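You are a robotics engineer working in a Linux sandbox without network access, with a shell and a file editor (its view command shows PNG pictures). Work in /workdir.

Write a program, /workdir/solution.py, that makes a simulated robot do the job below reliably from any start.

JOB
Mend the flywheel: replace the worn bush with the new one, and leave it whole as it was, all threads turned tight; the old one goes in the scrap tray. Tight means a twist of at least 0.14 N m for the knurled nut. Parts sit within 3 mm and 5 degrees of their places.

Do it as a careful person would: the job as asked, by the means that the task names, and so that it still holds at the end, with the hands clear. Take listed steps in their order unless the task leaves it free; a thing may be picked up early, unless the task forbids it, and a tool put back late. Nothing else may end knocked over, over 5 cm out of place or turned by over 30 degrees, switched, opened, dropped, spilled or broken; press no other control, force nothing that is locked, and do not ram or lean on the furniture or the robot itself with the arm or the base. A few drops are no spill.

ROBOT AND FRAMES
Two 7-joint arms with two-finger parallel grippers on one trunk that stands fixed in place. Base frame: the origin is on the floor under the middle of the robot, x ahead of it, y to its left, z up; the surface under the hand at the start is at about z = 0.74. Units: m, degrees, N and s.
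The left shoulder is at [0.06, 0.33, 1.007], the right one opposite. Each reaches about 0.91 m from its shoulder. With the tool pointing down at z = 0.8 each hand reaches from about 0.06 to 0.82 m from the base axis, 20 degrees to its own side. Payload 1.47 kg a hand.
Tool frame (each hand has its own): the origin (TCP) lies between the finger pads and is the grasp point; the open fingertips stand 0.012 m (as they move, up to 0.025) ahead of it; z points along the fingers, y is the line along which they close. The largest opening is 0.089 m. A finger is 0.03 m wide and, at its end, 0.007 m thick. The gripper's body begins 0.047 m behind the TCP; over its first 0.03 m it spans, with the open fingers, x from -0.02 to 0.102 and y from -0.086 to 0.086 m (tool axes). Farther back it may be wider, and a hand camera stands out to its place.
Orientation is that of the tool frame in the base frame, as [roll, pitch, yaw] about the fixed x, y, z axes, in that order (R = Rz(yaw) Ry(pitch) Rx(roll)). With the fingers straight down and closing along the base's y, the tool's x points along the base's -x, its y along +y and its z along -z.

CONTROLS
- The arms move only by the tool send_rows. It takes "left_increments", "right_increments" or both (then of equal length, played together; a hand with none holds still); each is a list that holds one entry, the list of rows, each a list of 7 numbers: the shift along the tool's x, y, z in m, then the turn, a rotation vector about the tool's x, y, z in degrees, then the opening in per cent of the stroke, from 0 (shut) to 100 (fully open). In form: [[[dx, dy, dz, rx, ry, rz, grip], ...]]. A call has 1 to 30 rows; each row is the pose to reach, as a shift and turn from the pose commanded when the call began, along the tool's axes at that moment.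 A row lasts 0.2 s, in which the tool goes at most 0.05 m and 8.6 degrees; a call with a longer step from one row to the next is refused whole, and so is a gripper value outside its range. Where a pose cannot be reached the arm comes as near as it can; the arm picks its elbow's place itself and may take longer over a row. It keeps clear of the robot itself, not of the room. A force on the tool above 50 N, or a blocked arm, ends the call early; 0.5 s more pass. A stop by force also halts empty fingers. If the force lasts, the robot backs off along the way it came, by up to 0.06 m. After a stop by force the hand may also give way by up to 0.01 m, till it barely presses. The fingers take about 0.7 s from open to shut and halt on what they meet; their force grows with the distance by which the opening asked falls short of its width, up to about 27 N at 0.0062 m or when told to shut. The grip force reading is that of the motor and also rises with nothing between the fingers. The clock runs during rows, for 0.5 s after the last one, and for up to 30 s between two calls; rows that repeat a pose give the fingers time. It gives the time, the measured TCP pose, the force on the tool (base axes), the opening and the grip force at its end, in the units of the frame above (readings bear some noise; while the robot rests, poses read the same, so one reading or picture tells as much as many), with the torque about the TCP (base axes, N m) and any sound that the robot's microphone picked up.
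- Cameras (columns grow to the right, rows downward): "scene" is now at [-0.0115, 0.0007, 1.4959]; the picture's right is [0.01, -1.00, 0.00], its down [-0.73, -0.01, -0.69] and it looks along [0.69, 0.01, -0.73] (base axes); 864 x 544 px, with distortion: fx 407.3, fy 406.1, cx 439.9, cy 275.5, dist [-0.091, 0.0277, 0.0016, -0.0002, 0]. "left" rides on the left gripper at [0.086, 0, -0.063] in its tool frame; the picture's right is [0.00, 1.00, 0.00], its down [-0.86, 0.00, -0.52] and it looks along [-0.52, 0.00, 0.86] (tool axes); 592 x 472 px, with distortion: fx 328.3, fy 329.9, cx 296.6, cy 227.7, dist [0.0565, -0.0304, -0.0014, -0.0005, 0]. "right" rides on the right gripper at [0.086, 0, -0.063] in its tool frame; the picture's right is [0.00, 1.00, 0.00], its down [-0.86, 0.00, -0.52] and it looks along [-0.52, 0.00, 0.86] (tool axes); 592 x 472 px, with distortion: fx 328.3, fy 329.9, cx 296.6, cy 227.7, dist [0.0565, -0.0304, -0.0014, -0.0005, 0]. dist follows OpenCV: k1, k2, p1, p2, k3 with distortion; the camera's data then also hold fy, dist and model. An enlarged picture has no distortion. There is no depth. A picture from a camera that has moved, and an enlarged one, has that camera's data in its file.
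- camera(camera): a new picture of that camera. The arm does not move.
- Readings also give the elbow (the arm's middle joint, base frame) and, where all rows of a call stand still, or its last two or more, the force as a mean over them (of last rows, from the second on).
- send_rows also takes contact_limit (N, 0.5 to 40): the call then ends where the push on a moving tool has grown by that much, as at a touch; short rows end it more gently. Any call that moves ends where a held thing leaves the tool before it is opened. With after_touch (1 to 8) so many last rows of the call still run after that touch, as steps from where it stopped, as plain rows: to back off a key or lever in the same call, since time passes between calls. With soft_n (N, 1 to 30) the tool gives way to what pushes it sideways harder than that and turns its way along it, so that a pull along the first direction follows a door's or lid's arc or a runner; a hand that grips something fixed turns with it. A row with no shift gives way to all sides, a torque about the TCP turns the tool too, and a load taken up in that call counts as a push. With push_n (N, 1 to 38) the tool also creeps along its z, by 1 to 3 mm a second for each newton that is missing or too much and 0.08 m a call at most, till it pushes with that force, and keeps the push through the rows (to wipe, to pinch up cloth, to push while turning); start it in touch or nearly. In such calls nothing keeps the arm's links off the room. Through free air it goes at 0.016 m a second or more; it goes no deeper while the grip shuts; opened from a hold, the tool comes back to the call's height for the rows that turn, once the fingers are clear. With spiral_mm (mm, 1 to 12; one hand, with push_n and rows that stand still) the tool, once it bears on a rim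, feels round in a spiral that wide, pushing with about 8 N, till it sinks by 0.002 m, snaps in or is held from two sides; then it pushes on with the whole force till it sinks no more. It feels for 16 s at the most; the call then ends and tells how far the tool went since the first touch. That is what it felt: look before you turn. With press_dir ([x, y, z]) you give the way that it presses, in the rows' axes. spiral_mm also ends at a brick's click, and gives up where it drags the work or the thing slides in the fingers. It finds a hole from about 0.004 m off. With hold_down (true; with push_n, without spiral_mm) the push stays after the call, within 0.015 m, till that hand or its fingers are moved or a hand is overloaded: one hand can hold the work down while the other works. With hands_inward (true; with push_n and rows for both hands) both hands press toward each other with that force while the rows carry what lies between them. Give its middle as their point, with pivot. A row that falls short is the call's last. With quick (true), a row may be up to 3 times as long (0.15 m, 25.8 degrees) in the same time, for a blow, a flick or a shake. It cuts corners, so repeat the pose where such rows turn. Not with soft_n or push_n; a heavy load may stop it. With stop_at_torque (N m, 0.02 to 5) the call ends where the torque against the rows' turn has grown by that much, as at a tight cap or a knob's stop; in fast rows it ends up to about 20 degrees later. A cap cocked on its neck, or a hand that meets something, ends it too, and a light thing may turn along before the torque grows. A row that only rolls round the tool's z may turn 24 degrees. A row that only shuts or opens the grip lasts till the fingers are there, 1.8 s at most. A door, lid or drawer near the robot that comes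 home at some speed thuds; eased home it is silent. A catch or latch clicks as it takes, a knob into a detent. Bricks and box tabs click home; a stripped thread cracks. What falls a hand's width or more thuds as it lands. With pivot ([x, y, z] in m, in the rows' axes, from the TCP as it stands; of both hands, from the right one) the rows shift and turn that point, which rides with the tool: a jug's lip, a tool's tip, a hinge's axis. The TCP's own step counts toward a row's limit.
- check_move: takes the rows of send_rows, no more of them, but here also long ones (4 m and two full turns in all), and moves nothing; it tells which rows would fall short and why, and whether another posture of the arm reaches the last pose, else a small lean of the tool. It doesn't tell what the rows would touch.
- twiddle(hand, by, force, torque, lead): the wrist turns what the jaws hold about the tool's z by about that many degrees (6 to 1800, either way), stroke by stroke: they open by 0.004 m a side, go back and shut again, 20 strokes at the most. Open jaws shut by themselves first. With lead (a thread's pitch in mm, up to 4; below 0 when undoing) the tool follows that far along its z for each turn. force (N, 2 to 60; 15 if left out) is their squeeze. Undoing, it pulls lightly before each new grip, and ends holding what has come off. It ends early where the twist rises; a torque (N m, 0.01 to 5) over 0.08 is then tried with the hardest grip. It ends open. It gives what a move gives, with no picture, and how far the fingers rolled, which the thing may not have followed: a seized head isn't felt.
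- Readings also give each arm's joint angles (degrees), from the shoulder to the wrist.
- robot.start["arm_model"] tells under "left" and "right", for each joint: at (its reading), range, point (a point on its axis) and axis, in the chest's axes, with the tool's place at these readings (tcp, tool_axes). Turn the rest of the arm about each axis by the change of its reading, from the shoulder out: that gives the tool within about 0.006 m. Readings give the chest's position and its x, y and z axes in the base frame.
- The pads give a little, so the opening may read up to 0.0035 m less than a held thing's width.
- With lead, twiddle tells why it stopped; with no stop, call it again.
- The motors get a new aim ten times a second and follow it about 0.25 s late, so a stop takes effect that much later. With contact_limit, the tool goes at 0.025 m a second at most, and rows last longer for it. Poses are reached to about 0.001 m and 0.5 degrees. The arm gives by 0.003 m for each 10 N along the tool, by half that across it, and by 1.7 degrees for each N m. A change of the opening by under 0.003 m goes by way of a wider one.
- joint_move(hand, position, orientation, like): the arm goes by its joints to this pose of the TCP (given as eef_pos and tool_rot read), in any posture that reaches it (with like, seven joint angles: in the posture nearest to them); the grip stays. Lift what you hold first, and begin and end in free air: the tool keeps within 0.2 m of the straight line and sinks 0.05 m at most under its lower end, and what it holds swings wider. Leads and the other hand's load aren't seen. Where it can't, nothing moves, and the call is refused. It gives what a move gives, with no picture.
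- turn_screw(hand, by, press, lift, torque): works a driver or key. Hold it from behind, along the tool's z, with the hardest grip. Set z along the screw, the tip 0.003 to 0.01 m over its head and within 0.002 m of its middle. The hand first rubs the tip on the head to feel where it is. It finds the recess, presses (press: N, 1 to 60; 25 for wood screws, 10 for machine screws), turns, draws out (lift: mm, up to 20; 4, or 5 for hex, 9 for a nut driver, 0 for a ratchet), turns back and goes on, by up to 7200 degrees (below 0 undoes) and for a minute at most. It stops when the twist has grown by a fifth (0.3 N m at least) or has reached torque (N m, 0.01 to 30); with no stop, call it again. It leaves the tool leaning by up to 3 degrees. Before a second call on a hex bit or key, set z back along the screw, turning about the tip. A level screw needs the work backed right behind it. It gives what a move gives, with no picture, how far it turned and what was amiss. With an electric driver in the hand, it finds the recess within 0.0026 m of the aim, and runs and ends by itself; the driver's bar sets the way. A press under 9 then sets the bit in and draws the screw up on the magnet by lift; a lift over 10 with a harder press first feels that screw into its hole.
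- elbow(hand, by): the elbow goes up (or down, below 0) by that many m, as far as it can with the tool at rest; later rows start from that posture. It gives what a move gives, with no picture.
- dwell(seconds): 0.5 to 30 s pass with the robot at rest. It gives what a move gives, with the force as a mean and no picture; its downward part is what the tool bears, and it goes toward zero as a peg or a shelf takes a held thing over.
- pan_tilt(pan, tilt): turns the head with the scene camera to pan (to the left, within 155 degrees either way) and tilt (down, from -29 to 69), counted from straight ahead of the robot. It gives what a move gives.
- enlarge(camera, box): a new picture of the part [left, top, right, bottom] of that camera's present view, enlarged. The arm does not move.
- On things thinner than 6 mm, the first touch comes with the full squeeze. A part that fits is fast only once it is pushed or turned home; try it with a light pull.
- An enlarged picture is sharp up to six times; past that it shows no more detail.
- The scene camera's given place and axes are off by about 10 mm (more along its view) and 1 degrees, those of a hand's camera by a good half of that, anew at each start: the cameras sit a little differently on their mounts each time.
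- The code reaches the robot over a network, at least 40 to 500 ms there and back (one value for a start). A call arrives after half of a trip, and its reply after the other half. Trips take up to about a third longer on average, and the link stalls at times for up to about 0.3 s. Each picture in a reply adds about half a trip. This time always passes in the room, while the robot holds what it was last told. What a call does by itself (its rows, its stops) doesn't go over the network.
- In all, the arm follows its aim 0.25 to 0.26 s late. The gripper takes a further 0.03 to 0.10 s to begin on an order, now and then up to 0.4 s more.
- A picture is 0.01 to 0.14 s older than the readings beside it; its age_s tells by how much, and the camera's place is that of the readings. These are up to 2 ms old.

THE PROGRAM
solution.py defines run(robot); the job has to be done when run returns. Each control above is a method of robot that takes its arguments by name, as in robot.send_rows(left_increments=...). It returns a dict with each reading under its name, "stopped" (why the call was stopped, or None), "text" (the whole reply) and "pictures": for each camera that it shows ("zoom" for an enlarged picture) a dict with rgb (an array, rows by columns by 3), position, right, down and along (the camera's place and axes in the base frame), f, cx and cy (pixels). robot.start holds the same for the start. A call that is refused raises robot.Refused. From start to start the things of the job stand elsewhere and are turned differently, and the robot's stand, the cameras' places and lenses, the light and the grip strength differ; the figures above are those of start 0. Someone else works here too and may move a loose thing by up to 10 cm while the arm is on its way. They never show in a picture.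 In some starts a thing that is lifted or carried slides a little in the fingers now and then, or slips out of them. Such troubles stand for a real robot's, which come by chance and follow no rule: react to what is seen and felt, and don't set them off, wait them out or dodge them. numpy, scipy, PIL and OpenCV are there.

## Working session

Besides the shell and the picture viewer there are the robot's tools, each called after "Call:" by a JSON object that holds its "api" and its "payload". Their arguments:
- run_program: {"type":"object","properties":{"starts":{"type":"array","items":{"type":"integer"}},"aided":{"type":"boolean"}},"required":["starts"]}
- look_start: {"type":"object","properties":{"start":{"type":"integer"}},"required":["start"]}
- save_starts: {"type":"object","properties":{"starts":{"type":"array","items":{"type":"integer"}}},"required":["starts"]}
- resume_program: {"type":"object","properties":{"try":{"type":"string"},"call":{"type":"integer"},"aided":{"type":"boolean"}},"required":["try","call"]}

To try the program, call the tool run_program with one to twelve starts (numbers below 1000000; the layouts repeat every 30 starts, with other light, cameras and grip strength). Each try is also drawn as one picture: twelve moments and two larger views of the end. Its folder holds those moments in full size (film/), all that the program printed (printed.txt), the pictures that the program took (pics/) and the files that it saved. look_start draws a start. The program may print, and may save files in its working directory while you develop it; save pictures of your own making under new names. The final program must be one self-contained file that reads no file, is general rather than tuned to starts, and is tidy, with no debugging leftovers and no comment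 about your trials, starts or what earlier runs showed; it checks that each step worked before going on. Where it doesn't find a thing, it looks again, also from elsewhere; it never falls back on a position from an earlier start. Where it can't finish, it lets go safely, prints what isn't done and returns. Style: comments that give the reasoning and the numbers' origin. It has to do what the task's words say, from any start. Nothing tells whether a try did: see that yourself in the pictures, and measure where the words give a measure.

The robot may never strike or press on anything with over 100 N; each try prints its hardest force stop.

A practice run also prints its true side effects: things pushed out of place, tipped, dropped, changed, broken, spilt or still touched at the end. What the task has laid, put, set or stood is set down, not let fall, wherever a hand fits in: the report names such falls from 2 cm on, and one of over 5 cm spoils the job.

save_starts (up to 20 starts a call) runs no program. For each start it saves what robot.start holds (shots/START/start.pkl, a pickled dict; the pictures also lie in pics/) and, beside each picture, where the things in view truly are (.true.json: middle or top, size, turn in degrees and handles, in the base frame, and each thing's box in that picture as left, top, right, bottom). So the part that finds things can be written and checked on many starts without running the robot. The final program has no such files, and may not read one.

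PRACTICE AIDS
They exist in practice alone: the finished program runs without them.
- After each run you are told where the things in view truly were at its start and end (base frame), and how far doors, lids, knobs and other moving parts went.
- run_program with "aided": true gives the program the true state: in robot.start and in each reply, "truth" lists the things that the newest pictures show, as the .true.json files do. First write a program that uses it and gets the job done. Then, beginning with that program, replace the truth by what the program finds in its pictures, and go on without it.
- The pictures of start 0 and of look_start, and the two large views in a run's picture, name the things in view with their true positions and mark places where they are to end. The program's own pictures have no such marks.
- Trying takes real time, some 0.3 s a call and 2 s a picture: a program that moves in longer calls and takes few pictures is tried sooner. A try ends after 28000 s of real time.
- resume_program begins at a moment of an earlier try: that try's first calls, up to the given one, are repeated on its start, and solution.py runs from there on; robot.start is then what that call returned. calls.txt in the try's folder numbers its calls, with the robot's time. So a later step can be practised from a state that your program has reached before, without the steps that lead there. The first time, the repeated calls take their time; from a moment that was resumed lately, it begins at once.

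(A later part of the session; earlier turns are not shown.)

View /workdir/pics/a.png

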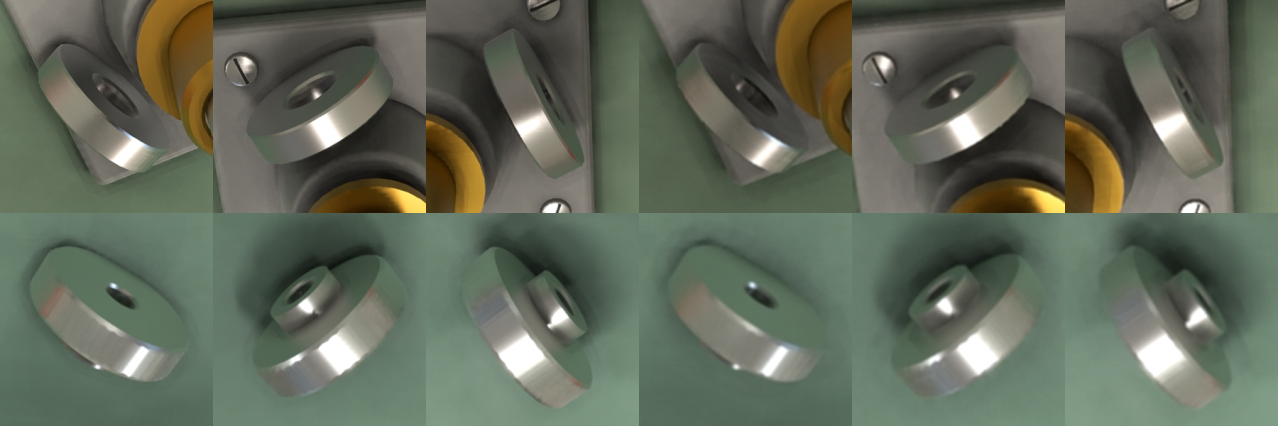

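```bash
cd /workdir && ls && wc -l src/* && cat build.sh && cat src/e_job.py
```

```text
build.sh
cal.pkl
cal2.pkl
cam.py
ds.py
ed.py
explore1.py
explore2.py
final_032.py
final_042.py
lf.sh
lg.sh
lib0.py
m.py
mont.py
pics
runs
rv.py
shots
slips.sh
solution.py
src
st.py
start0
t10.py
t11.py
t12.py
t2.py
t3.py
t4.py
t5.py
t6.py
t7.py
t8.py
t9.py
t_cal.py
tab.py
tc.py
th.py
tm.py
ty.py
  214 src/a_geometry.py
  343 src/b_vision.py
   79 src/c_chart.py
  180 src/d_arm.py
  769 src/e_job.py
  107 src/v0.py
   57 src/v1.py
   21 src/x_drop.py
   16 src/x_insert.py
    6 src/x_peek.py
   17 src/x_posture.py
   19 src/x_resume.py
   10 src/x_twist.py
   48 src/z_dev.py
 1886 total
#!/bin/bash
# build.sh [dev]  -> m.py (importable, with DEV lines) and solution.py
cd /workdir; cat src/[a-e]_*.py > m.py
if [ "$1" = dev ]; then cat m.py src/z_dev.py ${2:-/dev/null} > solution.py; elif [ "$1" = final ]; then grep -v '#DEV' m.py > solution.py; fi


# ----------------------------------------------------------------------- job

PITCH = 1.25 * MM           # an M8 thread
THREAD = 8.1 * MM           # how far above its seat the nut rests on the thread's start
TIGHT = 0.14                # N m, from the task
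FIRM = 0.26                 # N m: the nut comes to a hard seat near here
SEEN = 0.5                  # a true outline scores 0.6 to 0.9, a chance one up to 0.45
HEADROOM = 0.018            # under a carried part
PATCH = 1.5e-4              # square m: a sixth of the smallest part; less is a speck
UPRIGHT = [9, 9, 0.05, 1, 1, 9]     # leeway of a part whose support is known


class Part:
    """A part of the flywheel, and what is known of it. Given in mm:

    seat: its foot's height over the bench when on the spindle;
    waists: where it is gripped, and where when upside down, each as the diameter,
    its height on the part, and how far the fingertips can pass it.
    """

    def __init__(self, name, shape, seat, *waists):
        self.name, self.shape, self.seat, self.waists = name, shape, seat * MM, np.array(waists) * MM
        self.width, self.level, self.depth = self.waists[0]
        self.seen = SEEN - 0.1 * bool(shape.spoked)     # chance does worse on a large outline
        self.pose = None        # where it is, or was last
        self.on_spindle = False
        self.seated = False
        self.lost = False       # has to be searched for
        self.covered = False    # can't be seen or gripped till the wheel is off
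        self.failed = []        # tool poses at which gripping it went wrong

    def middle(self):
        return self.pose.apply(self.shape.middle)

    def choose_waist(self):
        self.width, self.level, self.depth = self.waists[-1 if angle(self.pose.axis, UP) > 135 else 0]

    def holds(self):
        """Ways to hold it, as (cost, its pose in the tool frame), the plainest first.

        The pads always close on a diameter, but the tool may be pitched about it:
        to reach farther, or to stand up a part that has fallen over. Near the
        bench a pitched pad can only grip with its lower corner.
        """
        pads = [(0, 0, self.depth), (0.5, 0, 0.009)] + [
            (cost, side * x, depth) for cost, x, depth in ((1, 0.008, 0.007), (2, 0.012, 0.003))
            for side in (-1, 1)]
        holds = [(cost + abs(pitch) / 20,
                  Pose([x, 0, fingertip(self.width) - depth], turn(Y, 180 + pitch)) @ Pose(-self.level * UP))
                 for cost, x, depth in pads for pitch in range(-170, 181, 10)]
        return sorted((hold for hold in holds if self.fits_in(hold[1])), key=lambda hold: hold[0])

    def fits_in(self, hold):
        """Whether the fingers pass by all that is wider than the gripped place."""
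        x, y, z = hold.apply(self.shape.body).T
        beyond = abs(y) - self.width / 2
        return not np.any((beyond > MM) & (beyond < 0.02) & (abs(x) < 0.017) & (z < fingertip(self.width)))


class Job:
    def __init__(self, robot):
        self.robot, self.arm = robot, Arm(robot)
        self.worn = Part("worn bush", BUSH, 44, (22, 24, 11), (35, 2, 11))
        self.new = Part("new bush", BUSH, 44, (22, 24, 11), (35, 2, 11))
        self.wheel = Part("wheel", WHEEL, 48, (42.5, 24.5, 7.3))
        self.ring = Part("clutch ring", RING, 80, (36, 4, 3))
        self.nut = Part("knurled nut", NUT, 88, (39.6, 11, 7.5))
        self.parts = [self.worn, self.new, self.wheel, self.ring, self.nut]
        self.bench = 0.74       # as the task says, till it has been felt
        self.stand = self.tray = self.ground = None
        self.held = self.hold = None
        self.inspected = False
        self.mount = self.arm.pose.inverse() @ View(robot.start["pictures"]["right"]).given
        self.mount_error = Pose()
        self.head_error = np.zeros(3)

    # ---- what is where

    def seat_of(self, part):
        return self.stand.moved(part.seat * UP)

    def bodies(self, without=None):
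        bodies = [self.stand.apply(STAND.body)]
        if self.tray:
            bodies.append(self.tray.apply(tray_body()))
        return bodies + [part.pose.apply(part.shape.body) for part in self.parts
                         if not part.lost and part not in (without, self.held)]

    def chart(self, without=None):
        return Chart(self.ground, self.bodies(without))

    def scrapped(self):
        """Whether the worn bush is within the tray's walls and down on its floor."""
        if not self.tray or self.worn.lost or self.worn is self.held:
            return False
        body = self.tray.inverse().apply(self.worn.pose.apply(BUSH.body))
        return np.all(np.abs(body[:, :2]) < TRAY[:2] / 2) and body[:, 2].min() < TRAY_FLOOR + 0.004

    def strayed(self, part):
        """Whether it lies in the wheel's way. The new bush may stand close by from the start."""
        room = WHEEL.radius + (0 if part.shape is BUSH else part.shape.radius + 0.02)
        return not part.on_spindle and apart(part.middle(), self.stand.p) < room

    def parking_spot(self, part):
        """Bare bench near the spindle, with room for the hand and with a bare way there.

        It stays within reach, and on the bench, even if the part is shifted.
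        """
        taken = self.chart(part).layers[0] > self.bench + MM
        spots, room = Chart.GRID[::4, ::4], Chart.depth_in(~taken)[::4, ::4]
        distance = apart(spots, self.stand.p)
        # Wide stretches without bench are the leaflet and what lies beyond the edges.
        inland = Chart.depth_in(Chart.depth_in(taken) < 0.08)[::4, ::4] - 0.08
        taken &= apart(Chart.GRID, self.stand.p) > 0.075
        way = self.stand.p + np.linspace(0.3, 1, 8)[:, None, None, None] * (spots - self.stand.p)
        way_room = Chart.depth_in(~taken)[Chart.cells(way)].min(0)
        cost = (distance + 10 * np.maximum(part.shape.radius + 0.14 - distance, 0)
                + 10 * np.maximum(part.shape.radius + 0.06 - room, 0)
                + 2 * np.maximum(part.shape.radius + 0.02 - way_room, 0) + np.maximum(0.2 - inland, 0)
                + 10 * np.maximum(np.abs(apart(spots, SHOULDER) - 0.465) - 0.135, 0))
        return spots[np.unravel_index(cost.argmin(), cost.shape)] + self.bench * UP

    # ---- looking

    def hand_view(self, picture):
        view = View(picture, self.mount_error, gap=self.arm.gap)
        view.tool = view.given @ self.mount.inverse()
        return view

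    def glance(self):
        return self.hand_view(self.robot.camera(camera="right")["pictures"]["right"])

    def look_at(self, point, roll, distance):
        """A picture with the TCP that far above the point, leaning out if it is far away."""
        outward = unit((point - SHOULDER) * [1, 1, 0])
        for lean in np.arange(0, 1.3, 0.1):
            pointing = unit(lean * outward - UP)
            tool = tool_pose(point - distance * pointing, roll, pointing)
            if spare_reach(tool.moved(0.03 * UP)) > 0.008:
                self.travel(tool, may_fall_short=True)
                return self.glance()
        raise Setback("the place is beyond the arm's reach")

    def overview(self, sideways=0.0):
        """An enlarged head picture of the bench that the right arm can reach."""
        self.arm.stand_aside()
        self.robot.pan_tilt(pan=heading([0.6, sideways - 0.04]), tilt=53)
        picture = self.robot.enlarge(camera="scene", box=[216, 136, 648, 408])["pictures"]["zoom"]
        view = View(picture)
        view.camera = view.given.moved(self.head_error)
        return view

    def flywheel_sightings(self, view):
        """The likeliest places of the flywheel in a head picture.

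        The leaflet shows wheels too, but only the real one has green round it.
        """
        places = Chart.GRID[::2, ::2].reshape(-1, 3) + self.bench * UP
        places = places[view.sees(places) & (apart(places, SHOULDER) < 0.78)]
        places = places[~view.shows("green", places[None] + 0.08 * UP)[0]]
        places = places[view.shows("green", places[:, None] + circle(0.08, 0.06, 24)).mean(1) > 0.3]
        tiles = np.round(places / 0.08) @ [1, 100, 0]
        found = []
        for tile in np.unique(tiles):
            here = places[tiles == tile]
            centre = Pose(here.mean(0))
            found.append(locate(view, FLYWHEEL, spins(FLYWHEEL, centre), here - centre.p, UPRIGHT, 2.5 * MM))
        found.sort(key=lambda result: -result[1])
        self.note("sightings", [(r.p.round(3), round(q, 2)) for r, q in found[:3]])  #DEV
        return [Pose(pose.p, turn(UP, heading(pose.R[:, 0]))) for pose, score in found[:3] if score > 0.25]

    def find_flywheel(self):
        for sideways in (0, -0.2, 0.2):
            view = self.overview(sideways)
            for sighting in self.flywheel_sightings(view):
                self.place_stand(sighting, view)
                try:
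                    stand = self.measure_flywheel()
                except Setback:
                    continue
                seen, _ = locate(view, FLYWHEEL, [stand], lattice(2 * MM, 0.06, 0.06, 0), UPRIGHT, 1.5 * MM)
                self.head_error = stand.p - seen.p
                view.camera = view.given.moved(self.head_error)
                self.place_stand(stand, view)
                return
        raise GiveUp("the flywheel was not found")

    def place_stand(self, stand, view):
        self.stand, self.bench, self.ground = stand, stand.p[2], None
        for part in self.parts:
            part.pose = self.seat_of(part)
            part.lost = part is self.new
            part.on_spindle = part.seated = not part.lost
        self.survey(view)

    def measure_flywheel(self):
        """Look from all round and from two heights, and feel the nut's top."""
        views, seen_at = [], []
        stand, reach = self.stand, 0.045
        for roll, distance in ((30, 0.09), (120, 0.07), (210, 0.07), (210, 0.02), (120, 0.02), (30, 0.02)):
            view = self.look_at(stand.apply(FLYWHEEL.height * UP), roll, distance)
            guess, _ = locate(view, FLYWHEEL, spins(FLYWHEEL, stand)[4:9], lattice(2.5 * MM, reach, reach, 0.02),
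                              [9, 9, 9, 0.05, 0.05, 9], 1.5 * MM)
            pose, score = locate(view, FLYWHEEL, [guess], lattice(MM, 0.004, 0.004, 0.006), [9, 9, 9, 1, 1, 2])
            self.note("cal view", roll, (pose.p * 1000).round(1), round(score, 2))  #DEV
            if score < SEEN - 0.1:
                raise Setback("this is not the flywheel")
            views.append(view)
            seen_at.append(pose)
            stand = Pose([*np.mean([seen.p for seen in seen_at], 0)[:2], self.bench], guess.R)
            reach = 0.025
        # Views from straight above can't tell a lower bench from a higher camera.
        top = tool_pose(stand.apply((FLYWHEEL.height + fingertip(0)) * UP), 30)
        self.arm.move(top.moved(0.012 * UP))
        self.arm.set_fingers(0)
        if not self.arm.probe(top.moved(-0.02 * UP), MM, 3):
            raise Setback("the nut was not felt")
        bench = self.arm.pose.p[2] - fingertip(0) - FLYWHEEL.height
        self.note("felt", bench, self.arm.force)  #DEV
        self.arm.move(self.arm.pose.moved(0.015 * UP))
        self.mount_error, stand = calibrate(views, seen_at, bench)
        self.note("calibrated", calibrate.x.round(2), stand.p, [round(view.scores(FLYWHEEL, stand)[0], 2) for view in views])  #DEV
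        if np.mean([view.scores(FLYWHEEL, stand)[0] for view in views]) < SEEN:
            self.mount_error = Pose()
            raise Setback("the views of the flywheel do not agree")
        return stand

    def survey(self, view):
        """Chart the bench from a head picture; give the places where something new shows."""
        tray = find_tray(view, self.stand.p, 0.42)
        if tray and not (self.tray and apart(tray.p, self.tray.p) < 0.03):
            self.tray = tray
        if self.new.lost:
            # Other kits farther along the bench have brass parts too.
            brass = view.shows("brass", Chart.GRID + (self.bench + 0.015) * UP)
            for place in self.blobs(brass, self.stand.p):
                pose, score = locate(view, BUSH, [Pose(place)], lattice(1.5 * MM, 0.02, 0.02, 0), UPRIGHT)
                self.note("brass", pose.p.round(3), round(score, 2))  #DEV
                if score > SEEN and apart(place, self.stand.p) < 0.42:
                    self.new.pose, self.new.lost = Pose(pose.p), False
                    break
        before = self.ground
        self.ground = clutter_heights(view, self.bench, np.vstack(self.bodies()))
        if before is not None:
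            return (self.ground > self.bench + MM) & (Chart.widened(before, 0.005) < self.bench + MM)

    def blobs(self, mask, near):
        """The middles of a chart mask's patches, the nearest first."""
        _, labels, stats, _ = cv2.connectedComponentsWithStats(mask.astype(np.uint8))
        large = np.flatnonzero(stats[:, cv2.CC_STAT_AREA] * Chart.CELL ** 2 > PATCH)
        places = [Chart.GRID[labels == label].mean(0) + self.bench * UP for label in large if label]
        return sorted(places, key=lambda place: apart(place, near))

    def confirm(self, part):
        """Correct a loose part's pose from a new picture; give how far off it was."""
        pose, score = locate(self.glance(), part.shape, spins(part.shape, part.pose),
                             lattice(1.5 * MM, 0.024, 0.024, 0), UPRIGHT)
        self.note("confirm", part, pose, score)  #DEV
        if score < part.seen:
            raise Setback("it is not where it was expected")
        shift = apart(pose.p, part.pose.p)
        if part.shape.on_edge(pose) and shift < 0.008:
            return 0        # one view can mistake one edge of its band for the other
        part.pose = levelled(pose)
        return shift

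    def check_hold(self):
        """See how the part sits between the pads, where it can slide and swivel."""
        part = self.held
        view = self.hand_view(self.robot.enlarge(camera="right", box=[148, 180, 444, 416])["pictures"]["zoom"])
        expected, gripped = view.tool @ self.hold, Pose(part.level * UP)
< truncated lines 335-519 >
...self.choose(rated(tools, hand_points(0), chart))
        arm.set_fingers(0)
        self.travel(tool.moved(0.03 * UP))
        if arm.probe(tool.moved(-0.004 * UP), 0.002, 3):
            arm.follow(arm.route(arm.pose.moved(way), 0.003), push_n=5, soft_n=15)

    def lift(self):
        """Lift the held part off its support, and off the spindle if it is on that."""
        part, arm = self.held, self.arm
        pose, height = arm.pose @ self.hold, 0.02
        if apart(pose.p, self.stand.p) < part.shape.radius:
            height = max(height, self.bench + STAND.height + HEADROOM - pose.apply(part.shape.body)[:, 2].min())
        top = arm.pose.p[2] + height
        # The wheel, by far the heaviest part, weighs 6.5 N.
        if all(arm.probe(arm.pose.at_height(top), 0.005, 16 if part is self.wheel else 8) for _ in range(3)):
            raise Setback("it is caught on something")

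    def release(self):
        part, arm = self.held, self.arm
        part.pose, self.held = arm.pose @ self.hold, None
        arm.set_fingers(part.width + 0.016)
        self.rise(0.055)

    def carry_over(self, spot):
        """Bring the held part above a spot; give the tool pose that sets it down."""
        tool, = self.choose(self.placings(self.held, self.hold, spot, self.chart()))
        self.travel(tool.moved(0.03 * UP))
        return tool

    def set_down(self, tool, level):
        """Lower the held part till it bears, and let go; False if it meets something first."""
        part, arm = self.held, self.arm
        if arm.probe(tool.moved(0.01 * UP), 0.004, 4):
            self.rise(0.02)
            self.check_hold()
            return False
        if not arm.probe(tool.moved(-0.012 * UP), 0.0012, 6 if part is self.wheel else 3):
            raise Setback("nothing bore it")
        self.note("down", (arm.pose.p - tool.p).round(4), arm.force)  #DEV
        self.release()
        if angle(part.pose.axis, UP) < 45:
            part.pose = Pose([*part.middle()[:2], level], swing(part.pose.axis, UP) @ part.pose.R)
        self.confirm(part)
        return True

    def park(self, part):
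        if not self.held:
            self.pick_up(part, self.parking_spot(part))
        for _ in range(4):
            spot = self.parking_spot(part)
            tool = self.carry_over(spot)
            # The new bush or the tray may have been put there meanwhile.
            view, there = self.glance(), apart(Chart.GRID, spot) < part.shape.radius + 0.025
            taken = sum(view.shows(colour, Chart.GRID[there][None] + (self.bench + 0.004) * UP).sum()
                        for colour in (["red"] if part is self.new else ["red", "brass"]))
            self.note("taken", taken * Chart.CELL ** 2 * 1e4)  #DEV
            if taken * Chart.CELL ** 2 < PATCH and self.set_down(tool, self.bench):
                return
            self.ground[there] = self.bench + BUSH.height
        raise Setback("there is no bare bench to park it on")

    def scrap(self, part):
        # With the wheel off, the head camera sees behind the stand too.
        for sideways in (0, 0.2, -0.2):
            self.survey(self.overview(sideways))
            if self.tray:
                break
        else:
            raise GiveUp("the scrap tray was not found")
        self.pick_up(part, self.tray.apply(TRAY_FLOOR * UP))
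        for _ in range(5):
            # The tray is loose: it has to be seen to stay put under the bush.
            tool = self.carry_over(self.tray.apply(TRAY_FLOOR * UP))
            before, self.tray = self.tray, find_tray(self.glance(), self.tray.p, 0.2)
            self.note("tray", before.p, self.tray and self.tray.p, find_tray.share, self.robot.truth.get("scrap tray", {}).get("centre"))  #DEV
            if not self.tray:
                raise Setback("the tray is not where it was")
            if apart(self.tray.p, before.p) < 0.008 and self.set_down(tool, self.bench + TRAY_FLOOR):
                return
        raise Setback("it found no rest in the tray")

    def inspect(self, part):
        """See at the end that the worn bush is still there, with the tray's red round it."""
        self.arm.set_fingers(0.089)
        around = circle(0.026, 0, 24) + [*part.middle()[:2], self.bench + TRAY_FLOOR]
        for roll in (30, 120, 230):     # the flywheel may be in the way
            view = self.look_at(part.middle(), roll, 0.1)
            _, score = fit([view], BUSH, part.pose, UPRIGHT)
            self.note("inspect", score, view.shows("red", around).mean())  #DEV
            if score > SEEN and view.shows("red", around).mean() > 0.4:
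                self.inspected = True
                return
        self.tray = None
        raise Setback("it is no longer seen in the tray")

    def fit_on(self, part):
        arm, seat = self.arm, self.seat_of(part)
        if part is self.nut:
            seat = seat.moved(THREAD * UP)
        self.pick_up(part, self.parking_spot(part))
        clear = (self.bench + STAND.height + 0.006 - seat.p[2]) * UP
        # Only the bush is long enough to go on with the tool leaning. Any other
        # part that is held aslant is set down, to be gripped anew.
        most = 25 if part is self.new else 6
        if angle(self.hold.axis, -UP) > most:
            return self.park(part)
        # Best turned as it was; but the six spokes look the same every 60 degrees.
        tools = [seat @ Pose(R=turn(UP, a)) @ self.hold.inverse()
                 for a in range(0, 360, 60 if part is self.wheel else 10)]
        points, chart = hand_points(part.width + 0.016), self.chart()
        tool, = self.choose(rated(tools, points, chart)
                            + rated(tools[:1], points, chart, -1) * (part in (self.wheel, self.ring)))
        seat = tool @ self.hold
        self.travel(tool.moved(clear))
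        self.check_hold()
        if angle(self.hold.axis, -UP) > most:
            return self.park(part)
        arm.align((seat @ self.hold.inverse()).moved(clear))
        self.slide_on(seat)
        if part is self.nut:
            self.screw_down()
        self.release()
        part.on_spindle = True
        self.check_seat(part)

    def slide_on(self, seat):
        """Lower the held part down the spindle.

        At each touch the hand gives way, which centres the part a little. Where that
        gains nothing, the part bears on a shoulder, or it has slid in the fingers.
        """
        arm, part = self.arm, self.held
        feel_round = functools.partial(arm.rest, push_n=10, spiral_mm=4)
        remedies = [feel_round, self.check_hold, feel_round]
        # On top of the spindle's tip the nut is only 2 mm above the thread's start.
        home = seat.p[2] + (1.1 if part is self.nut else 2.5) * MM
        while (arm.pose @ self.hold).p[2] > home:
            before, tool = arm.pose.p, seat @ self.hold.inverse()
            arm.probe(Pose([*before[:2], tool.p[2] - 0.003], tool.R), 0.002, 8 if part is self.wheel else 5)
            self.note("slide", ((arm.pose.p - tool.p) * 1000).round(1))  #DEV
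            if (arm.pose @ self.hold).p[2] > home and arm.pose.p[2] > before[2] - MM:
                if not remedies:
                    raise Setback("it would not go down the spindle")
                remedies.pop()()

    def check_seat(self, part):
        """The task's measure: within 3 mm and 5 degrees. The spindle itself centres the part."""
        view, seat = self.glance(), self.seat_of(part)
        pose, score = locate(view, part.shape, [seat], lattice(MM, MM, MM, 0.02), [0.2, 0.2, 9, 5, 5, 5])
        self.note("seat", part, pose, score, ((pose.p - seat.p) * 1000).round(1), turn_vector(pose.R @ seat.R.T).round(1))  #DEV
        if score < SEEN - 0.1 or pose.p[2] > seat.p[2] + 3 * MM or angle(pose.axis, UP) > 5:
            raise Setback("it is not seen in its seat")
        part.pose, part.seated = seat, True
        if self.wheel.seated:
            # Till the nut clamps it, the wheel turns at a touch.
            seat = self.seat_of(self.wheel)
            pose, _ = locate(view, WHEEL, spins(WHEEL, seat), np.zeros((1, 3)), [0.5] * 5 + [9])
            self.note("spokes", angle(pose.R[:, 0], seat.R[:, 0]))  #DEV
            if angle(pose.R[:, 0], seat.R[:, 0]) > 4:
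                self.wheel.pose, self.wheel.seated = Pose(seat.p, levelled(pose).R), False

    # ---- the nut

    def regrip_nut(self, roll):
        """Let go of the nut, wind the wrist to that roll, and grip again."""
        arm, nut = self.arm, self.nut
        arm.set_fingers(nut.width + 0.016)
        arm.roll(roll - roll_of(arm.pose))
        tool = tool_pose(nut.pose.p + (nut.level - nut.depth + fingertip(nut.width)) * UP, roll)
        arm.move(tool, 0.006)
        arm.grip(nut.width)

    def turn_nut(self, degrees, **options):
        """Turn it clockwise, following the thread; tell whether the twist ended that."""
        arm, start = self.arm, roll_of(self.arm.pose)
        stopped = arm.roll(degrees, PITCH * degrees / 360, **options)
        self.nut.pose = self.nut.pose.moved(-PITCH * (roll_of(arm.pose) - start) / 360 * UP)
        self.note("turned", round(roll_of(arm.pose) - start), stopped, arm.twist, arm.force, round((self.nut.pose.p[2] - self.seat_of(self.nut).p[2]) * 1000, 2))  #DEV
        return stopped

    def unscrew(self):
        """Undo the nut stroke by stroke, till it follows a light pull."""
        arm, nut = self.arm, self.nut
        nut.pose, nut.seated = Pose([*self.stand.p[:2], nut.pose.p[2]]), False
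        self.travel(tool_pose(nut.pose.p + 0.055 * UP, ROLL_TO))
        for _ in range(14):     # the thread is about eight strokes long
            self.regrip_nut(ROLL_TO)
            self.turn_nut(ROLL_FROM - ROLL_TO)
            start = arm.pose
            if not arm.probe(start.moved(0.005 * UP), MM, 4):
                nut.pose = nut.pose.moved(arm.pose.p - start.p)
                return
            arm.move(start)
        raise GiveUp("the nut does not come off")

    def screw_down(self):
        """Run the nut down its thread, and tighten it in small steps by the wrist's torque."""
        arm, nut = self.arm, self.nut
        seat = self.seat_of(nut)
        nut.pose = seat.moved(THREAD * UP)
        for _ in range(12):
            near = nut.pose.p[2] - seat.p[2] < 2 * MM
            if self.turn_nut(ROLL_TO - roll_of(arm.pose), step=11 if near else 24, stop_at_torque=TIGHT):
                break
            nut.pose.p[2] = max(nut.pose.p[2], seat.p[2])
            self.regrip_nut(ROLL_FROM)
        else:
            raise Setback("the thread does not take")
        # That stop comes late and springs back, so it proves nothing.
        self.regrip_nut(120)
        twist = 0
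        for _ in range(30):     # the pads may first roll over a ridge of the knurl
            self.turn_nut(3)
            twist = max(twist, self.mean_twist())
            self.note("twist", twist)  #DEV
            if twist > FIRM:
                break
        if twist < (TIGHT + FIRM) / 2:
            raise Setback("it does not get tight")
        self.hold = arm.pose.inverse() @ seat

    def mean_twist(self):
        """One reading is good to 0.03 N m, so four are averaged where it matters."""
        readings = [self.arm.twist]
        while len(readings) < 4 and np.mean(readings) > TIGHT:
            self.arm.rest()
            readings.append(self.arm.twist)
        return np.mean(readings)

    # ---- the order of work

    def next_step(self):
        """What to do next, and with which part, as things stand; None when all is done."""
        wanted = self.parts[1:]
        stack = [part for part in self.parts if part.on_spindle]
        strays = [part for part in self.parts if self.strayed(part) and not (part.covered or part.lost)]
        if strays:
            return self.park, strays[-1]
        if stack and (stack != wanted[:len(stack)] or not all(part.seated for part in stack)
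                      or any(part.covered for part in self.parts)):
            return self.scrap if stack[-1] is self.worn else self.park, stack[-1]
        if not self.scrapped():
            return self.scrap, self.worn
        if stack != wanted:
            return self.fit_on, wanted[len(stack)]
        return None if self.inspected else (self.inspect, self.worn)

    def let_go(self):
        """Lower what is held till it bears, open the fingers and draw them back."""
        arm = self.arm
        if arm.load:
            with contextlib.suppress(Setback):
                arm.probe(arm.pose.at_height(self.bench), 0.002, 5)
        if self.held:
            self.held.pose, self.held = arm.pose @ self.hold, None
        if arm.opening == 0:
            arm.set_fingers(arm.gap + 0.016)
        with contextlib.suppress(Setback):
            self.rise(0.06)

    def recover(self, part, setback):
        """Get the hand empty and clear, and doubt where the part is."""
        print(f"{part.name}: {setback}")
        if self.held and self.arm.load:
            with contextlib.suppress(Setback):
                self.lift()
                return self.park(part)
        elif isinstance(setback, NoRoom) and not part.on_spindle:
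            if self.wheel.on_spindle and part.middle()[2] < self.wheel.pose.p[2] and self.strayed(part):
                part.covered = True
            else:
                with contextlib.suppress(Setback):
                    self.drag_clear(part)
        self.let_go()
        part.lost, part.on_spindle, part.seated = True, False, False

    def mend(self):
        withdraw_left_hand(self.robot)
        self.find_flywheel()
        for _ in range(40):     # nine steps, if nothing goes wrong
            for part in self.parts:
                part.covered &= self.wheel.on_spindle
                if part.lost and not part.covered and not self.search(part):
                    if not self.wheel.on_spindle:
                        raise GiveUp(f"the {part.name} was not found")
                    part.covered = True
            step = self.next_step()
            if not step:
                return
            action, part = step
            self.note("STEP", action.__name__, part.name)  #DEV
            try:
                action(part)
            except (Setback, self.robot.Refused) as setback:
                self.recover(part, setback)
        raise GiveUp("too many setbacks")

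    def undone(self):
        missing = [f"the {part.name} is not in its seat" for part in self.parts[1:] if not part.seated]
        return missing + ([] if self.scrapped() else ["the worn bush is not in the scrap tray"])


def run(robot):
    job = Job(robot)
    try:
        job.mend()
    except (GiveUp, Setback, robot.Refused) as reason:
        print(f"Stopped: {reason}.")
        job.let_go()
    with contextlib.suppress(Setback, robot.Refused):
        job.arm.stand_aside()
    print("Not done: " + "; ".join(job.undone()) + "." if job.undone() else "The flywheel is mended.")
```

```bash
cd /workdir && sed -n 330,525p src/e_job.py
```

```text
        pose = min((pose @ Pose(R=turn(UP, a)) for a in range(0, 360, 60)),
                   key=lambda turned: angle(turned.R[:, 0], part.pose.R[:, 0]))
        part.pose, part.lost = levelled(pose), False
        part.on_spindle = apart(part.middle(), self.stand.p) < 0.008 and angle(pose.axis, UP) < 40
        self.ground[apart(Chart.GRID, part.middle()) < part.shape.radius + 0.035] = self.bench
        return True

    # ---- moving

    def travel(self, goal, **options):
        """Go to the goal, or to above it, clear of all and otherwise low.

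        All stays above a bush's height, in case one has been moved unseen. A load
        may slide 15 mm in the fingers, so it gets more room and goes by feel.
        """
        arm, chart, points = self.arm, self.chart(), hand_points(self.arm.gap)
        if self.held:
            points = np.vstack([points, self.hold.apply(self.held.shape.body[::5])])
            options["contact_limit"] = 8
        route = [arm.pose] + arm.route(goal, 0.022)
        heights = np.array([
            pose.p[2] + max(0, chart.overlaps(pose.apply(points))[2] + (HEADROOM if self.held else 0.01),
                            self.bench + BUSH.height + 0.008 - pose.apply(points)[:, 2].min())
            for pose in route])
        end = goal.at_height(heights[-1])
        # One hump, which begins a row early and ends a row late, with even slopes.
        heights = np.minimum(np.maximum.accumulate(heights), np.maximum.accumulate(heights[::-1])[::-1])
        rows_apart = np.abs(np.subtract.outer(*[np.arange(len(route))] * 2))
        heights = np.max(heights - 0.02 * np.maximum(rows_apart - 1, 0), 1)
        way = [pose.at_height(height) for pose, height in zip(route, heights)]
        way = upright_steps(arm.pose, way[0]) + way[1:] + upright_steps(way[-1], end) + [end] * 2
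        if arm.follow(way, **options):
            raise Setback("it met something on the way")

    def rise(self, height):
        self.arm.move(self.arm.pose.moved(max(height, 0.01) * UP), 0.008)

    def placings(self, part, hold, spot, chart):
        """Tool poses, with costs, that set a part so held down on a spot.

        A part let down within 30 degrees of upright rights itself. One that is
        upside down has to be laid on its side first, and gripped anew; scrap may stay so.
        """
        found, points = [], hand_points(part.width + 0.016)
        lying = 102 if part.shape is BUSH else 90       # a bush lies on its flange and its far end
        for cost, tilt in [(0, 0)] + [(1, 180)] * (part is self.worn) + [
                (3, 15), (3, -15), (5, 30), (5, -30), (20, lying), (20, -lying)]:
            if tilt and (part is self.wheel or any(best < cost for best, _ in found)):
                break
            tipped = Pose(R=turn(hold.R[1], tilt))
            lowest = tipped.apply(part.shape.body)[:, 2].min()
            tool = tipped.moved(-np.r_[tipped.apply(part.shape.middle)[:2], lowest]) @ hold.inverse()
            found += rated([Pose(spot, turn(UP, a)) @ tool for a in range(0, 360, 15)], points, chart, cost)
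        return found

    def choose(self, options):
        """The cheapest of (cost, tool pose, ...) that hits nothing and is truly in reach."""
        self.arm.raise_elbow()
        refused = []
        for cost, tool, *rest in sorted(options, key=lambda option: option[0]):
            if cost > 50 or len(refused) > 10:
                break
            if not any(alike(tool, other) for other in refused):
                self.note("option", round(cost, 1), "roll", round(roll_of(tool)), "lean", round(angle(tool.axis, -UP)), "spare", round(spare_reach(tool), 3))  #DEV
                if self.arm.reaches(tool.moved(0.05 * UP), tool):
                    return (tool, *rest)
                refused.append(tool)
        raise NoRoom("the hand can't get there")

    def plan_grip(self, part, spot):
        """The tool pose and opening to grip a part with, so that it can be set down on the spot."""
        chart, options = self.chart(part), []
        for cost, hold in part.holds():
            if any(best < cost for best, _, _ in options):
                break
            tools = [part.pose @ Pose(R=turn(UP, a)) @ hold.inverse() for a in range(0, 360, 15)]
            tools = [tool for tool in tools if not any(alike(tool, bad) for bad in part.failed)]
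            grips = [(grip_cost, tool, part.width + play) for extra, play in ((0, 0.022), (1, 0.009))
                     for grip_cost, tool in rated(tools, hand_points(part.width + play), chart, cost + extra)]
            if grips:
                later = min([c for c, _ in self.placings(part, hold, spot, chart)], default=np.inf)
                options += [(grip_cost + later, tool, gap) for grip_cost, tool, gap in grips]
        return self.choose(options)

    # ---- handling the parts

    def pick_up(self, part, spot):
        arm = self.arm
        if part is self.nut and part.on_spindle and part.pose.axis[2] > 0.99:
            self.unscrew()
        else:
            part.choose_waist()
            # A loose part has to be seen to stay put under the waiting hand.
            for _ in range(5):
                tool, gap = self.plan_grip(part, spot)
                arm.set_fingers(gap)
                part.failed.append(tool)        # till it has worked
                # In the plane of the pads, so that they pass the part by.
                above = tool.moved(0.05 * unit(UP - tool.R[2, 1] * tool.R[:, 1]))
                self.travel(above)
                if part.on_spindle:
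                    break
                before = part.middle()
                if self.confirm(part) < 0.003:
                    tool = tool.moved(part.middle() - before)
                    break
                part.failed.pop()
            else:
                raise Setback("it does not keep still")
            near = tool.moved(0.1 * (above.p - tool.p))
            if arm.probe(near, 0.004, 8) or (arm.probe(tool, 0.0015, 5) and arm.pose.p[2] > tool.p[2] + 0.002):
                raise Setback("the fingers met something")
            arm.grip(part.width)
            part.failed.clear()
        self.held, self.hold = part, arm.pose.inverse() @ part.pose
        self.hold.p[1] -= self.hold.apply(part.level * UP)[1]       # the pads centre it
        part.on_spindle = part.seated = False
        self.lift()

    def drag_clear(self, part):
        """Where the fingers find no room beside a part, drag it out with their tips on its top."""
        arm, chart, body = self.arm, self.chart(part), part.pose.apply(part.shape.body)
        top = body[body[:, 2] > body[:, 2].max() - MM].mean(0)
        way = min(circle(0.035, 0, 24), key=lambda way: sum(
            chart.crowding(body + share * way + 0.003 * UP) for share in (0.3, 0.6, 1)) + apart(top + way, SHOULDER))
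        outward = unit((top - SHOULDER) * [1, 1, 0])
        tools = [tool_pose(top - fingertip(0) * pointing, roll, pointing) for roll in range(30, 331, 15)
                 for pointing in (unit(lean * outward - UP) for lean in (0, 0.3, 0.6))]
        tool, = self.choose(rated(tools, hand_points(0), chart))
        arm.set_fingers(0)
        self.travel(tool.moved(0.03 * UP))
        if arm.probe(tool.moved(-0.004 * UP), 0.002, 3):
            arm.follow(arm.route(arm.pose.moved(way), 0.003), push_n=5, soft_n=15)

    def lift(self):
        """Lift the held part off its support, and off the spindle if it is on that."""
        part, arm = self.held, self.arm
        pose, height = arm.pose @ self.hold, 0.02
        if apart(pose.p, self.stand.p) < part.shape.radius:
            height = max(height, self.bench + STAND.height + HEADROOM - pose.apply(part.shape.body)[:, 2].min())
        top = arm.pose.p[2] + height
        # The wheel, by far the heaviest part, weighs 6.5 N.
        if all(arm.probe(arm.pose.at_height(top), 0.005, 16 if part is self.wheel else 8) for _ in range(3)):
            raise Setback("it is caught on something")

    def release(self):
        part, arm = self.held, self.arm
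        part.pose, self.held = arm.pose @ self.hold, None
        arm.set_fingers(part.width + 0.016)
        self.rise(0.055)

    def carry_over(self, spot):
        """Bring the held part above a spot; give the tool pose that sets it down."""
        tool, = self.choose(self.placings(self.held, self.hold, spot, self.chart()))
        self.travel(tool.moved(0.03 * UP))
        return tool

    def set_down(self, tool, level):
        """Lower the held part till it bears, and let go; False if it meets something first."""
        part, arm = self.held, self.arm
        if arm.probe(tool.moved(0.01 * UP), 0.004, 4):
            self.rise(0.02)
            self.check_hold()
            return False
        if not arm.probe(tool.moved(-0.012 * UP), 0.0012, 6 if part is self.wheel else 3):
            raise Setback("nothing bore it")
        self.note("down", (arm.pose.p - tool.p).round(4), arm.force)  #DEV
        self.release()
        if angle(part.pose.axis, UP) < 45:
            part.pose = Pose([*part.middle()[:2], level], swing(part.pose.axis, UP) @ part.pose.R)
        self.confirm(part)
        return True

    def park(self, part):
        if not self.held:
            self.pick_up(part, self.parking_spot(part))
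        for _ in range(4):
            spot = self.parking_spot(part)
            tool = self.carry_over(spot)
            # The new bush or the tray may have been put there meanwhile.
            view, there = self.glance(), apart(Chart.GRID, spot) < part.shape.radius + 0.025
            taken = sum(view.shows(colour, Chart.GRID[there][None] + (self.bench + 0.004) * UP).sum()
                        for colour in (["red"] if part is self.new else ["red", "brass"]))
            self.note("taken", taken * Chart.CELL ** 2 * 1e4)  #DEV
            if taken * Chart.CELL ** 2 < PATCH and self.set_down(tool, self.bench):
                return
            self.ground[there] = self.bench + BUSH.height
        raise Setback("there is no bare bench to park it on")

    def scrap(self, part):
        # With the wheel off, the head camera sees behind the stand too.
        for sideways in (0, 0.2, -0.2):
            self.survey(self.overview(sideways))
            if self.tray:
                break
        else:
```

```bash
cd /workdir && sed -n 250,332p src/e_job.py; cat src/d_arm.py
```

```text
        """The middles of a chart mask's patches, the nearest first."""
        _, labels, stats, _ = cv2.connectedComponentsWithStats(mask.astype(np.uint8))
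        large = np.flatnonzero(stats[:, cv2.CC_STAT_AREA] * Chart.CELL ** 2 > PATCH)
        places = [Chart.GRID[labels == label].mean(0) + self.bench * UP for label in large if label]
        return sorted(places, key=lambda place: apart(place, near))

    def confirm(self, part):
        """Correct a loose part's pose from a new picture; give how far off it was."""
        pose, score = locate(self.glance(), part.shape, spins(part.shape, part.pose),
                             lattice(1.5 * MM, 0.024, 0.024, 0), UPRIGHT)
        self.note("confirm", part, pose, score)  #DEV
        if score < part.seen:
            raise Setback("it is not where it was expected")
        shift = apart(pose.p, part.pose.p)
        if part.shape.on_edge(pose) and shift < 0.008:
            return 0        # one view can mistake one edge of its band for the other
        part.pose = levelled(pose)
        return shift

    def check_hold(self):
        """See how the part sits between the pads, where it can slide and swivel."""
        part = self.held
        view = self.hand_view(self.robot.enlarge(camera="right", box=[148, 180, 444, 416])["pictures"]["zoom"])
        expected, gripped = view.tool @ self.hold, Pose(part.level * UP)
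        guesses = [(expected @ gripped).moved(0, turn(view.tool.R[:, 1], tilt)) @ gripped.inverse()
                   for tilt in range(-20, 21, 4)]
        pose, score = locate(view, part.shape, guesses, lattice(MM, 0.012, 0, 0.009) @ view.tool.R.T,
                             [9, 0.5, 9, 0.3, 9, 2], axes=view.tool.R)
        self.note("hold", part, pose, score, "slid", ((pose.p - expected.p) @ view.tool.R * 1000).round(1))  #DEV
        if score < SEEN - 0.2:      # in the fingers' shade, and surely there
            raise Setback("it sits awry in the fingers")
        self.hold = view.tool.inverse() @ pose

    def search(self, part):
        """Look for a lost part: where it was last, where the bench has changed, on the stand."""
        last = part.middle()
        if self.search_near(part, last):
            return True
        changed = self.survey(self.overview())
        if not part.lost:
            return True
        places = self.blobs(changed, last)[:5] + [self.stand.p] + ([self.tray.p] if self.tray else [])
        return any(self.search_near(part, place, (75, 165, 300)) for place in places)

    def plausibility(self, part, views):
        """A test of a pose: the part rests on something, takes no other's place, and has its colour."""
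        others = np.vstack(self.bodies(part))

        def plausible(pose):
            body = pose.apply(part.shape.body)
            height = body[:, 2].min() - self.bench
            borne = height < 0.004 or neighbours.query(body[::3], distance_upper_bound=0.012)[0].min() < np.inf
            overlap = part.shape.contains(pose.inverse().apply(others)).sum()
            brass = np.mean([view.shows("brass", body[None, ::10]) for view in views])
            # On edge, it can only have come to rest on the bench or the stand's plate.
            return (borne and -0.005 < height < (0.013 if part.shape.on_edge(pose) else STAND.height + 0.003)
                    and overlap < 0.15 * len(body) and (brass > 0.25) == (part is self.new))

        neighbours = KDTree(others)
        return plausible

    def search_near(self, part, place, rolls=(30, 120, 230)):
        """Find a part, however it lies, from three sides."""
        around = np.r_[place[:2], self.bench + (0.05 if apart(place, self.stand.p) < 0.1 else 0.02)]
        self.arm.set_fingers(0.089)
        for _ in range(2):
            try:
                views = [self.look_at(around, roll, 0.13) for roll in rolls]
            except Setback:
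                return False
            pose, score = hunt(views, part.shape, around, self.plausibility(part, views))
            self.note("hunt", part, pose, score)  #DEV
            if score < part.seen - 0.1 or apart(pose.p, around) < 0.04:
                break
            around = pose.apply(part.shape.middle)      # so far aside, some views have missed it
        if score < part.seen:
            return False
        if part is self.ring and pose.axis[2] < 0:
            pose = pose @ Pose(RING.height * UP, turn(X, 180))      # its faces are alike
        # Of the turns that look the same, the least is the likeliest.
        pose = min((pose @ Pose(R=turn(UP, a)) for a in range(0, 360, 60)),
                   key=lambda turned: angle(turned.R[:, 0], part.pose.R[:, 0]))
        part.pose, part.lost = levelled(pose), False


# ----------------------------------------------------------------------- arm

SHOULDER = np.array([0.06, -0.33, 1.007])
# The wrist's roll: 0 with the camera toward the shoulder, growing clockwise as
# seen from above. The last joint's stops lie 5 degrees either side of 0.
ROLL_FROM, ROLL_TO = 25, 335
LOSS = "left the tool"      # a stop that doesn't matter while the fingers hold no part


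def tool_pose(point, roll, pointing=-UP):
    upright = turn(UP, heading(point - SHOULDER) - roll) @ np.diag([-1.0, 1, -1])
    return Pose(point, swing(-UP, pointing) @ upright)


def roll_of(tool):
    camera_side = swing(tool.axis, -UP) @ tool.R[:, 0]
    return (heading(tool.p - SHOULDER) + 180 - heading(camera_side)) % 360


def spare_reach(tool):
    """Upper arm and forearm span 0.649 m, to 0.247 behind and 0.076 beside the TCP."""
    wrist = tool.inverse().apply(SHOULDER) + 0.247 * UP
    return 0.649 - np.hypot(np.hypot(*wrist[:2]) - 0.076, wrist[2])


def awkwardness(tool):
    """A pose's cost to the arm: 1 for each 15 degrees of lean, more near its limits."""
    lean = angle(tool.axis, -UP)
    if lean > 62:
        return np.inf
    spare = min(spare_reach(tool), spare_reach(tool.moved(0.06 * UP)))
    roll = roll_of(tool)
    if spare < 0.004 or not ROLL_FROM - 5 <= roll <= ROLL_TO + 5:
        return np.inf
    # Leaning to the side uses up some of the last joint's range.
    sideways = abs(90 - angle(tool.axis, unit(np.cross(UP, tool.p - SHOULDER))))
    cramped = max(0, abs(roll - 180) + 1.5 * sideways - 150)
    return lean / 15 + max(0, 0.02 - spare) * 50 + cramped / 10 + roll / 300


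def rated(tools, points, chart, extra=0):
    """(cost, pose) for those tool poses that the arm can take."""
    costs = [awkwardness(tool) for tool in tools]
    return [(extra + cost + chart.crowding(tool.apply(points)), tool)
            for cost, tool in zip(costs, tools) if cost < np.inf]


class Arm:
    """The right arm, with its newest readings."""

    def __init__(self, robot):
        self.robot = robot
        self.opening = 100
        self.load = None        # the width of what the fingers hold
        self.read(robot.start)

    def read(self, reply):
        self.pose = Pose(reply["right_eef_pos"], Rotation.from_euler(
            "xyz", reply["right_tool_rot"], degrees=True).as_matrix())
        self.gap, self.elbow = reply["right_finger_gap"], np.array(reply["right_elbow"])
        self.force = np.array(reply.get("right_mean force", reply["right_wrist_force"]))  #DEV
        self.twist = reply["right_moment"][2]

    def rows_to(self, poses):
        rows, last = [], np.zeros(3)
        for pose in poses:
            step = self.pose.inverse() @ pose
            vector = turn_vector(step.R)
            # Past half a turn, the vector has to keep its direction.
            last = vector - 360 * unit(vector) if np.linalg.norm(vector - last) > 180 else vector
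            rows.append(np.r_[step.p, last, self.opening].tolist())
        return rows

    def send(self, rows, may_fall_short=False, **options):
        """Play the rows; tell what ended them early, if that was to be expected."""
        reply = self.robot.send_rows(right_increments=[rows], **options)
        self.read(reply)
        stopped = reply["stopped"] or ""
        if self.load and self.gap < 0.7 * self.load:
            self.load = None
            raise Setback("it slipped out of the fingers")
        if "out of reach" in reply["text"] and not may_fall_short:
            raise Setback("the arm fell short")
        if self.load if LOSS in stopped else stopped and not options:
            raise Setback(stopped)
        return stopped

    def follow(self, poses, **options):
        """Pass through the poses; tell whether a limit among the options ended that."""
        while poses:
            stopped, done = self.send(self.rows_to(poses[:30]), **options), 30
            if LOSS in stopped:
                done = np.argmin([np.linalg.norm(np.c_[pose.p - self.pose.p, pose.R - self.pose.R])
                                  for pose in poses[:30]])
            elif stopped:
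                return True
            poses = poses[done:]
        return False

    def route(self, goal, step):
        """A straight way, on which the wrist never rolls across its stops."""
        start = self.pose
        rolls = np.array([roll_of(start), roll_of(goal)])
        swept = abs(heading(goal.p - SHOULDER) - heading(start.p - SHOULDER) - rolls[1] + rolls[0])
        count = max(np.linalg.norm(goal.p - start.p) / step,
                    (swept + 1.5 * angle(start.axis, goal.axis)) / 7)
        return [tool_pose(start.p + t * (goal.p - start.p), rolls @ [1 - t, t],
                          unit(start.axis + t * (goal.axis - start.axis)))
                for t in np.linspace(0, 1, 2 + int(count))[1:]]

    def move(self, goal, step=0.02):
        # Two more rows let the arm catch up with its aim.
        self.follow(self.route(goal, step) + [goal] * 2)

    def align(self, goal):
        """Move, and again until the pose reads right to 0.3 mm."""
        for _ in range(3):
            self.move(goal)
            if np.linalg.norm(self.pose.p - goal.p) < 0.3 * MM:
                return

    def probe(self, goal, step, newtons):
        """Move until something resists; tell whether something did."""
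        return self.follow(self.route(goal, step) + [goal], contact_limit=newtons)

    def roll(self, degrees, advance=0.0, step=24, **options):
        """Turn about the tool's axis, as far as the last joint allows."""
        shares = np.linspace(0, 1, 2 + int(abs(degrees) / step))[1:]
        return self.send([[0, 0, float(advance * s), 0, 0, float(degrees * s), self.opening]
                          for s in shares], may_fall_short=True, **options)

    def rest(self, **options):
        self.send([[0, 0, 0, 0, 0, 0, self.opening]], **options)

    def set_fingers(self, gap):
        self.load, self.opening = None, float(min(100, 100 * gap / 0.089))
        self.rest()
        self.rest()     # the gripper may begin 0.5 s late

    def grip(self, width):
        self.set_fingers(0)
        if abs(self.gap - width) > 3.5 * MM:
            raise Setback(f"the fingers closed to {self.gap / MM:.0f} mm, not {width / MM:.0f}")
        self.load = width

    def reaches(self, *poses):
        route = self.route(poses[0], 0.1)
        rows = self.rows_to(route[::1 + len(route) // 20] + list(poses))
        return "every row is in reach" in self.robot.check_move(right_increments=[rows])["text"]

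    def raise_elbow(self):
        """The elbow drifts aside in time. Straight above the arm's line it gives the
        longest reach and leaves the last joint its whole range."""
        for _ in range(10):
            if abs((self.elbow - SHOULDER) @ unit(np.cross(UP, self.pose.apply(-0.247 * UP) - SHOULDER))) < 0.05:
                return
            before = self.elbow
            self.read(self.robot.elbow(hand="right", by=0.3))
            if np.linalg.norm(self.elbow - before) < 0.003:
                return

    def stand_aside(self):
        """Out of the head camera's view, with the elbow up."""
        if self.pose.p[2] < 0.98:
            # A move by the joints may sag by 5 cm. Higher up, the reach is shorter.
            inward = unit((SHOULDER - self.pose.p) * [1, 1, 0])
            self.move(self.pose.moved((0.98 - self.pose.p[2]) * (UP + 0.3 * inward)))
        self.read(self.robot.joint_move(hand="right", position=[0.53, -0.52, 1.03],
                                        orientation=[180, 0, 98], like=[-22, 15, 0, 95, 0, 70, -120]))


def withdraw_left_hand(robot):
    """The left hand only has to clear the view and the right arm's way."""
    tool = Pose(robot.start["left_eef_pos"], Rotation.from_euler(
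        "xyz", robot.start["left_tool_rot"], degrees=True).as_matrix())
    shift = tool.inverse().apply(np.array([0.3, 0.5, 1.1]))
    shares = np.linspace(0, 1, 2 + int(np.linalg.norm(shift) / 0.04))[1:]
    robot.send_rows(left_increments=[[[*(s * shift).tolist(), 0, 0, 0, 100] for s in shares]])
```

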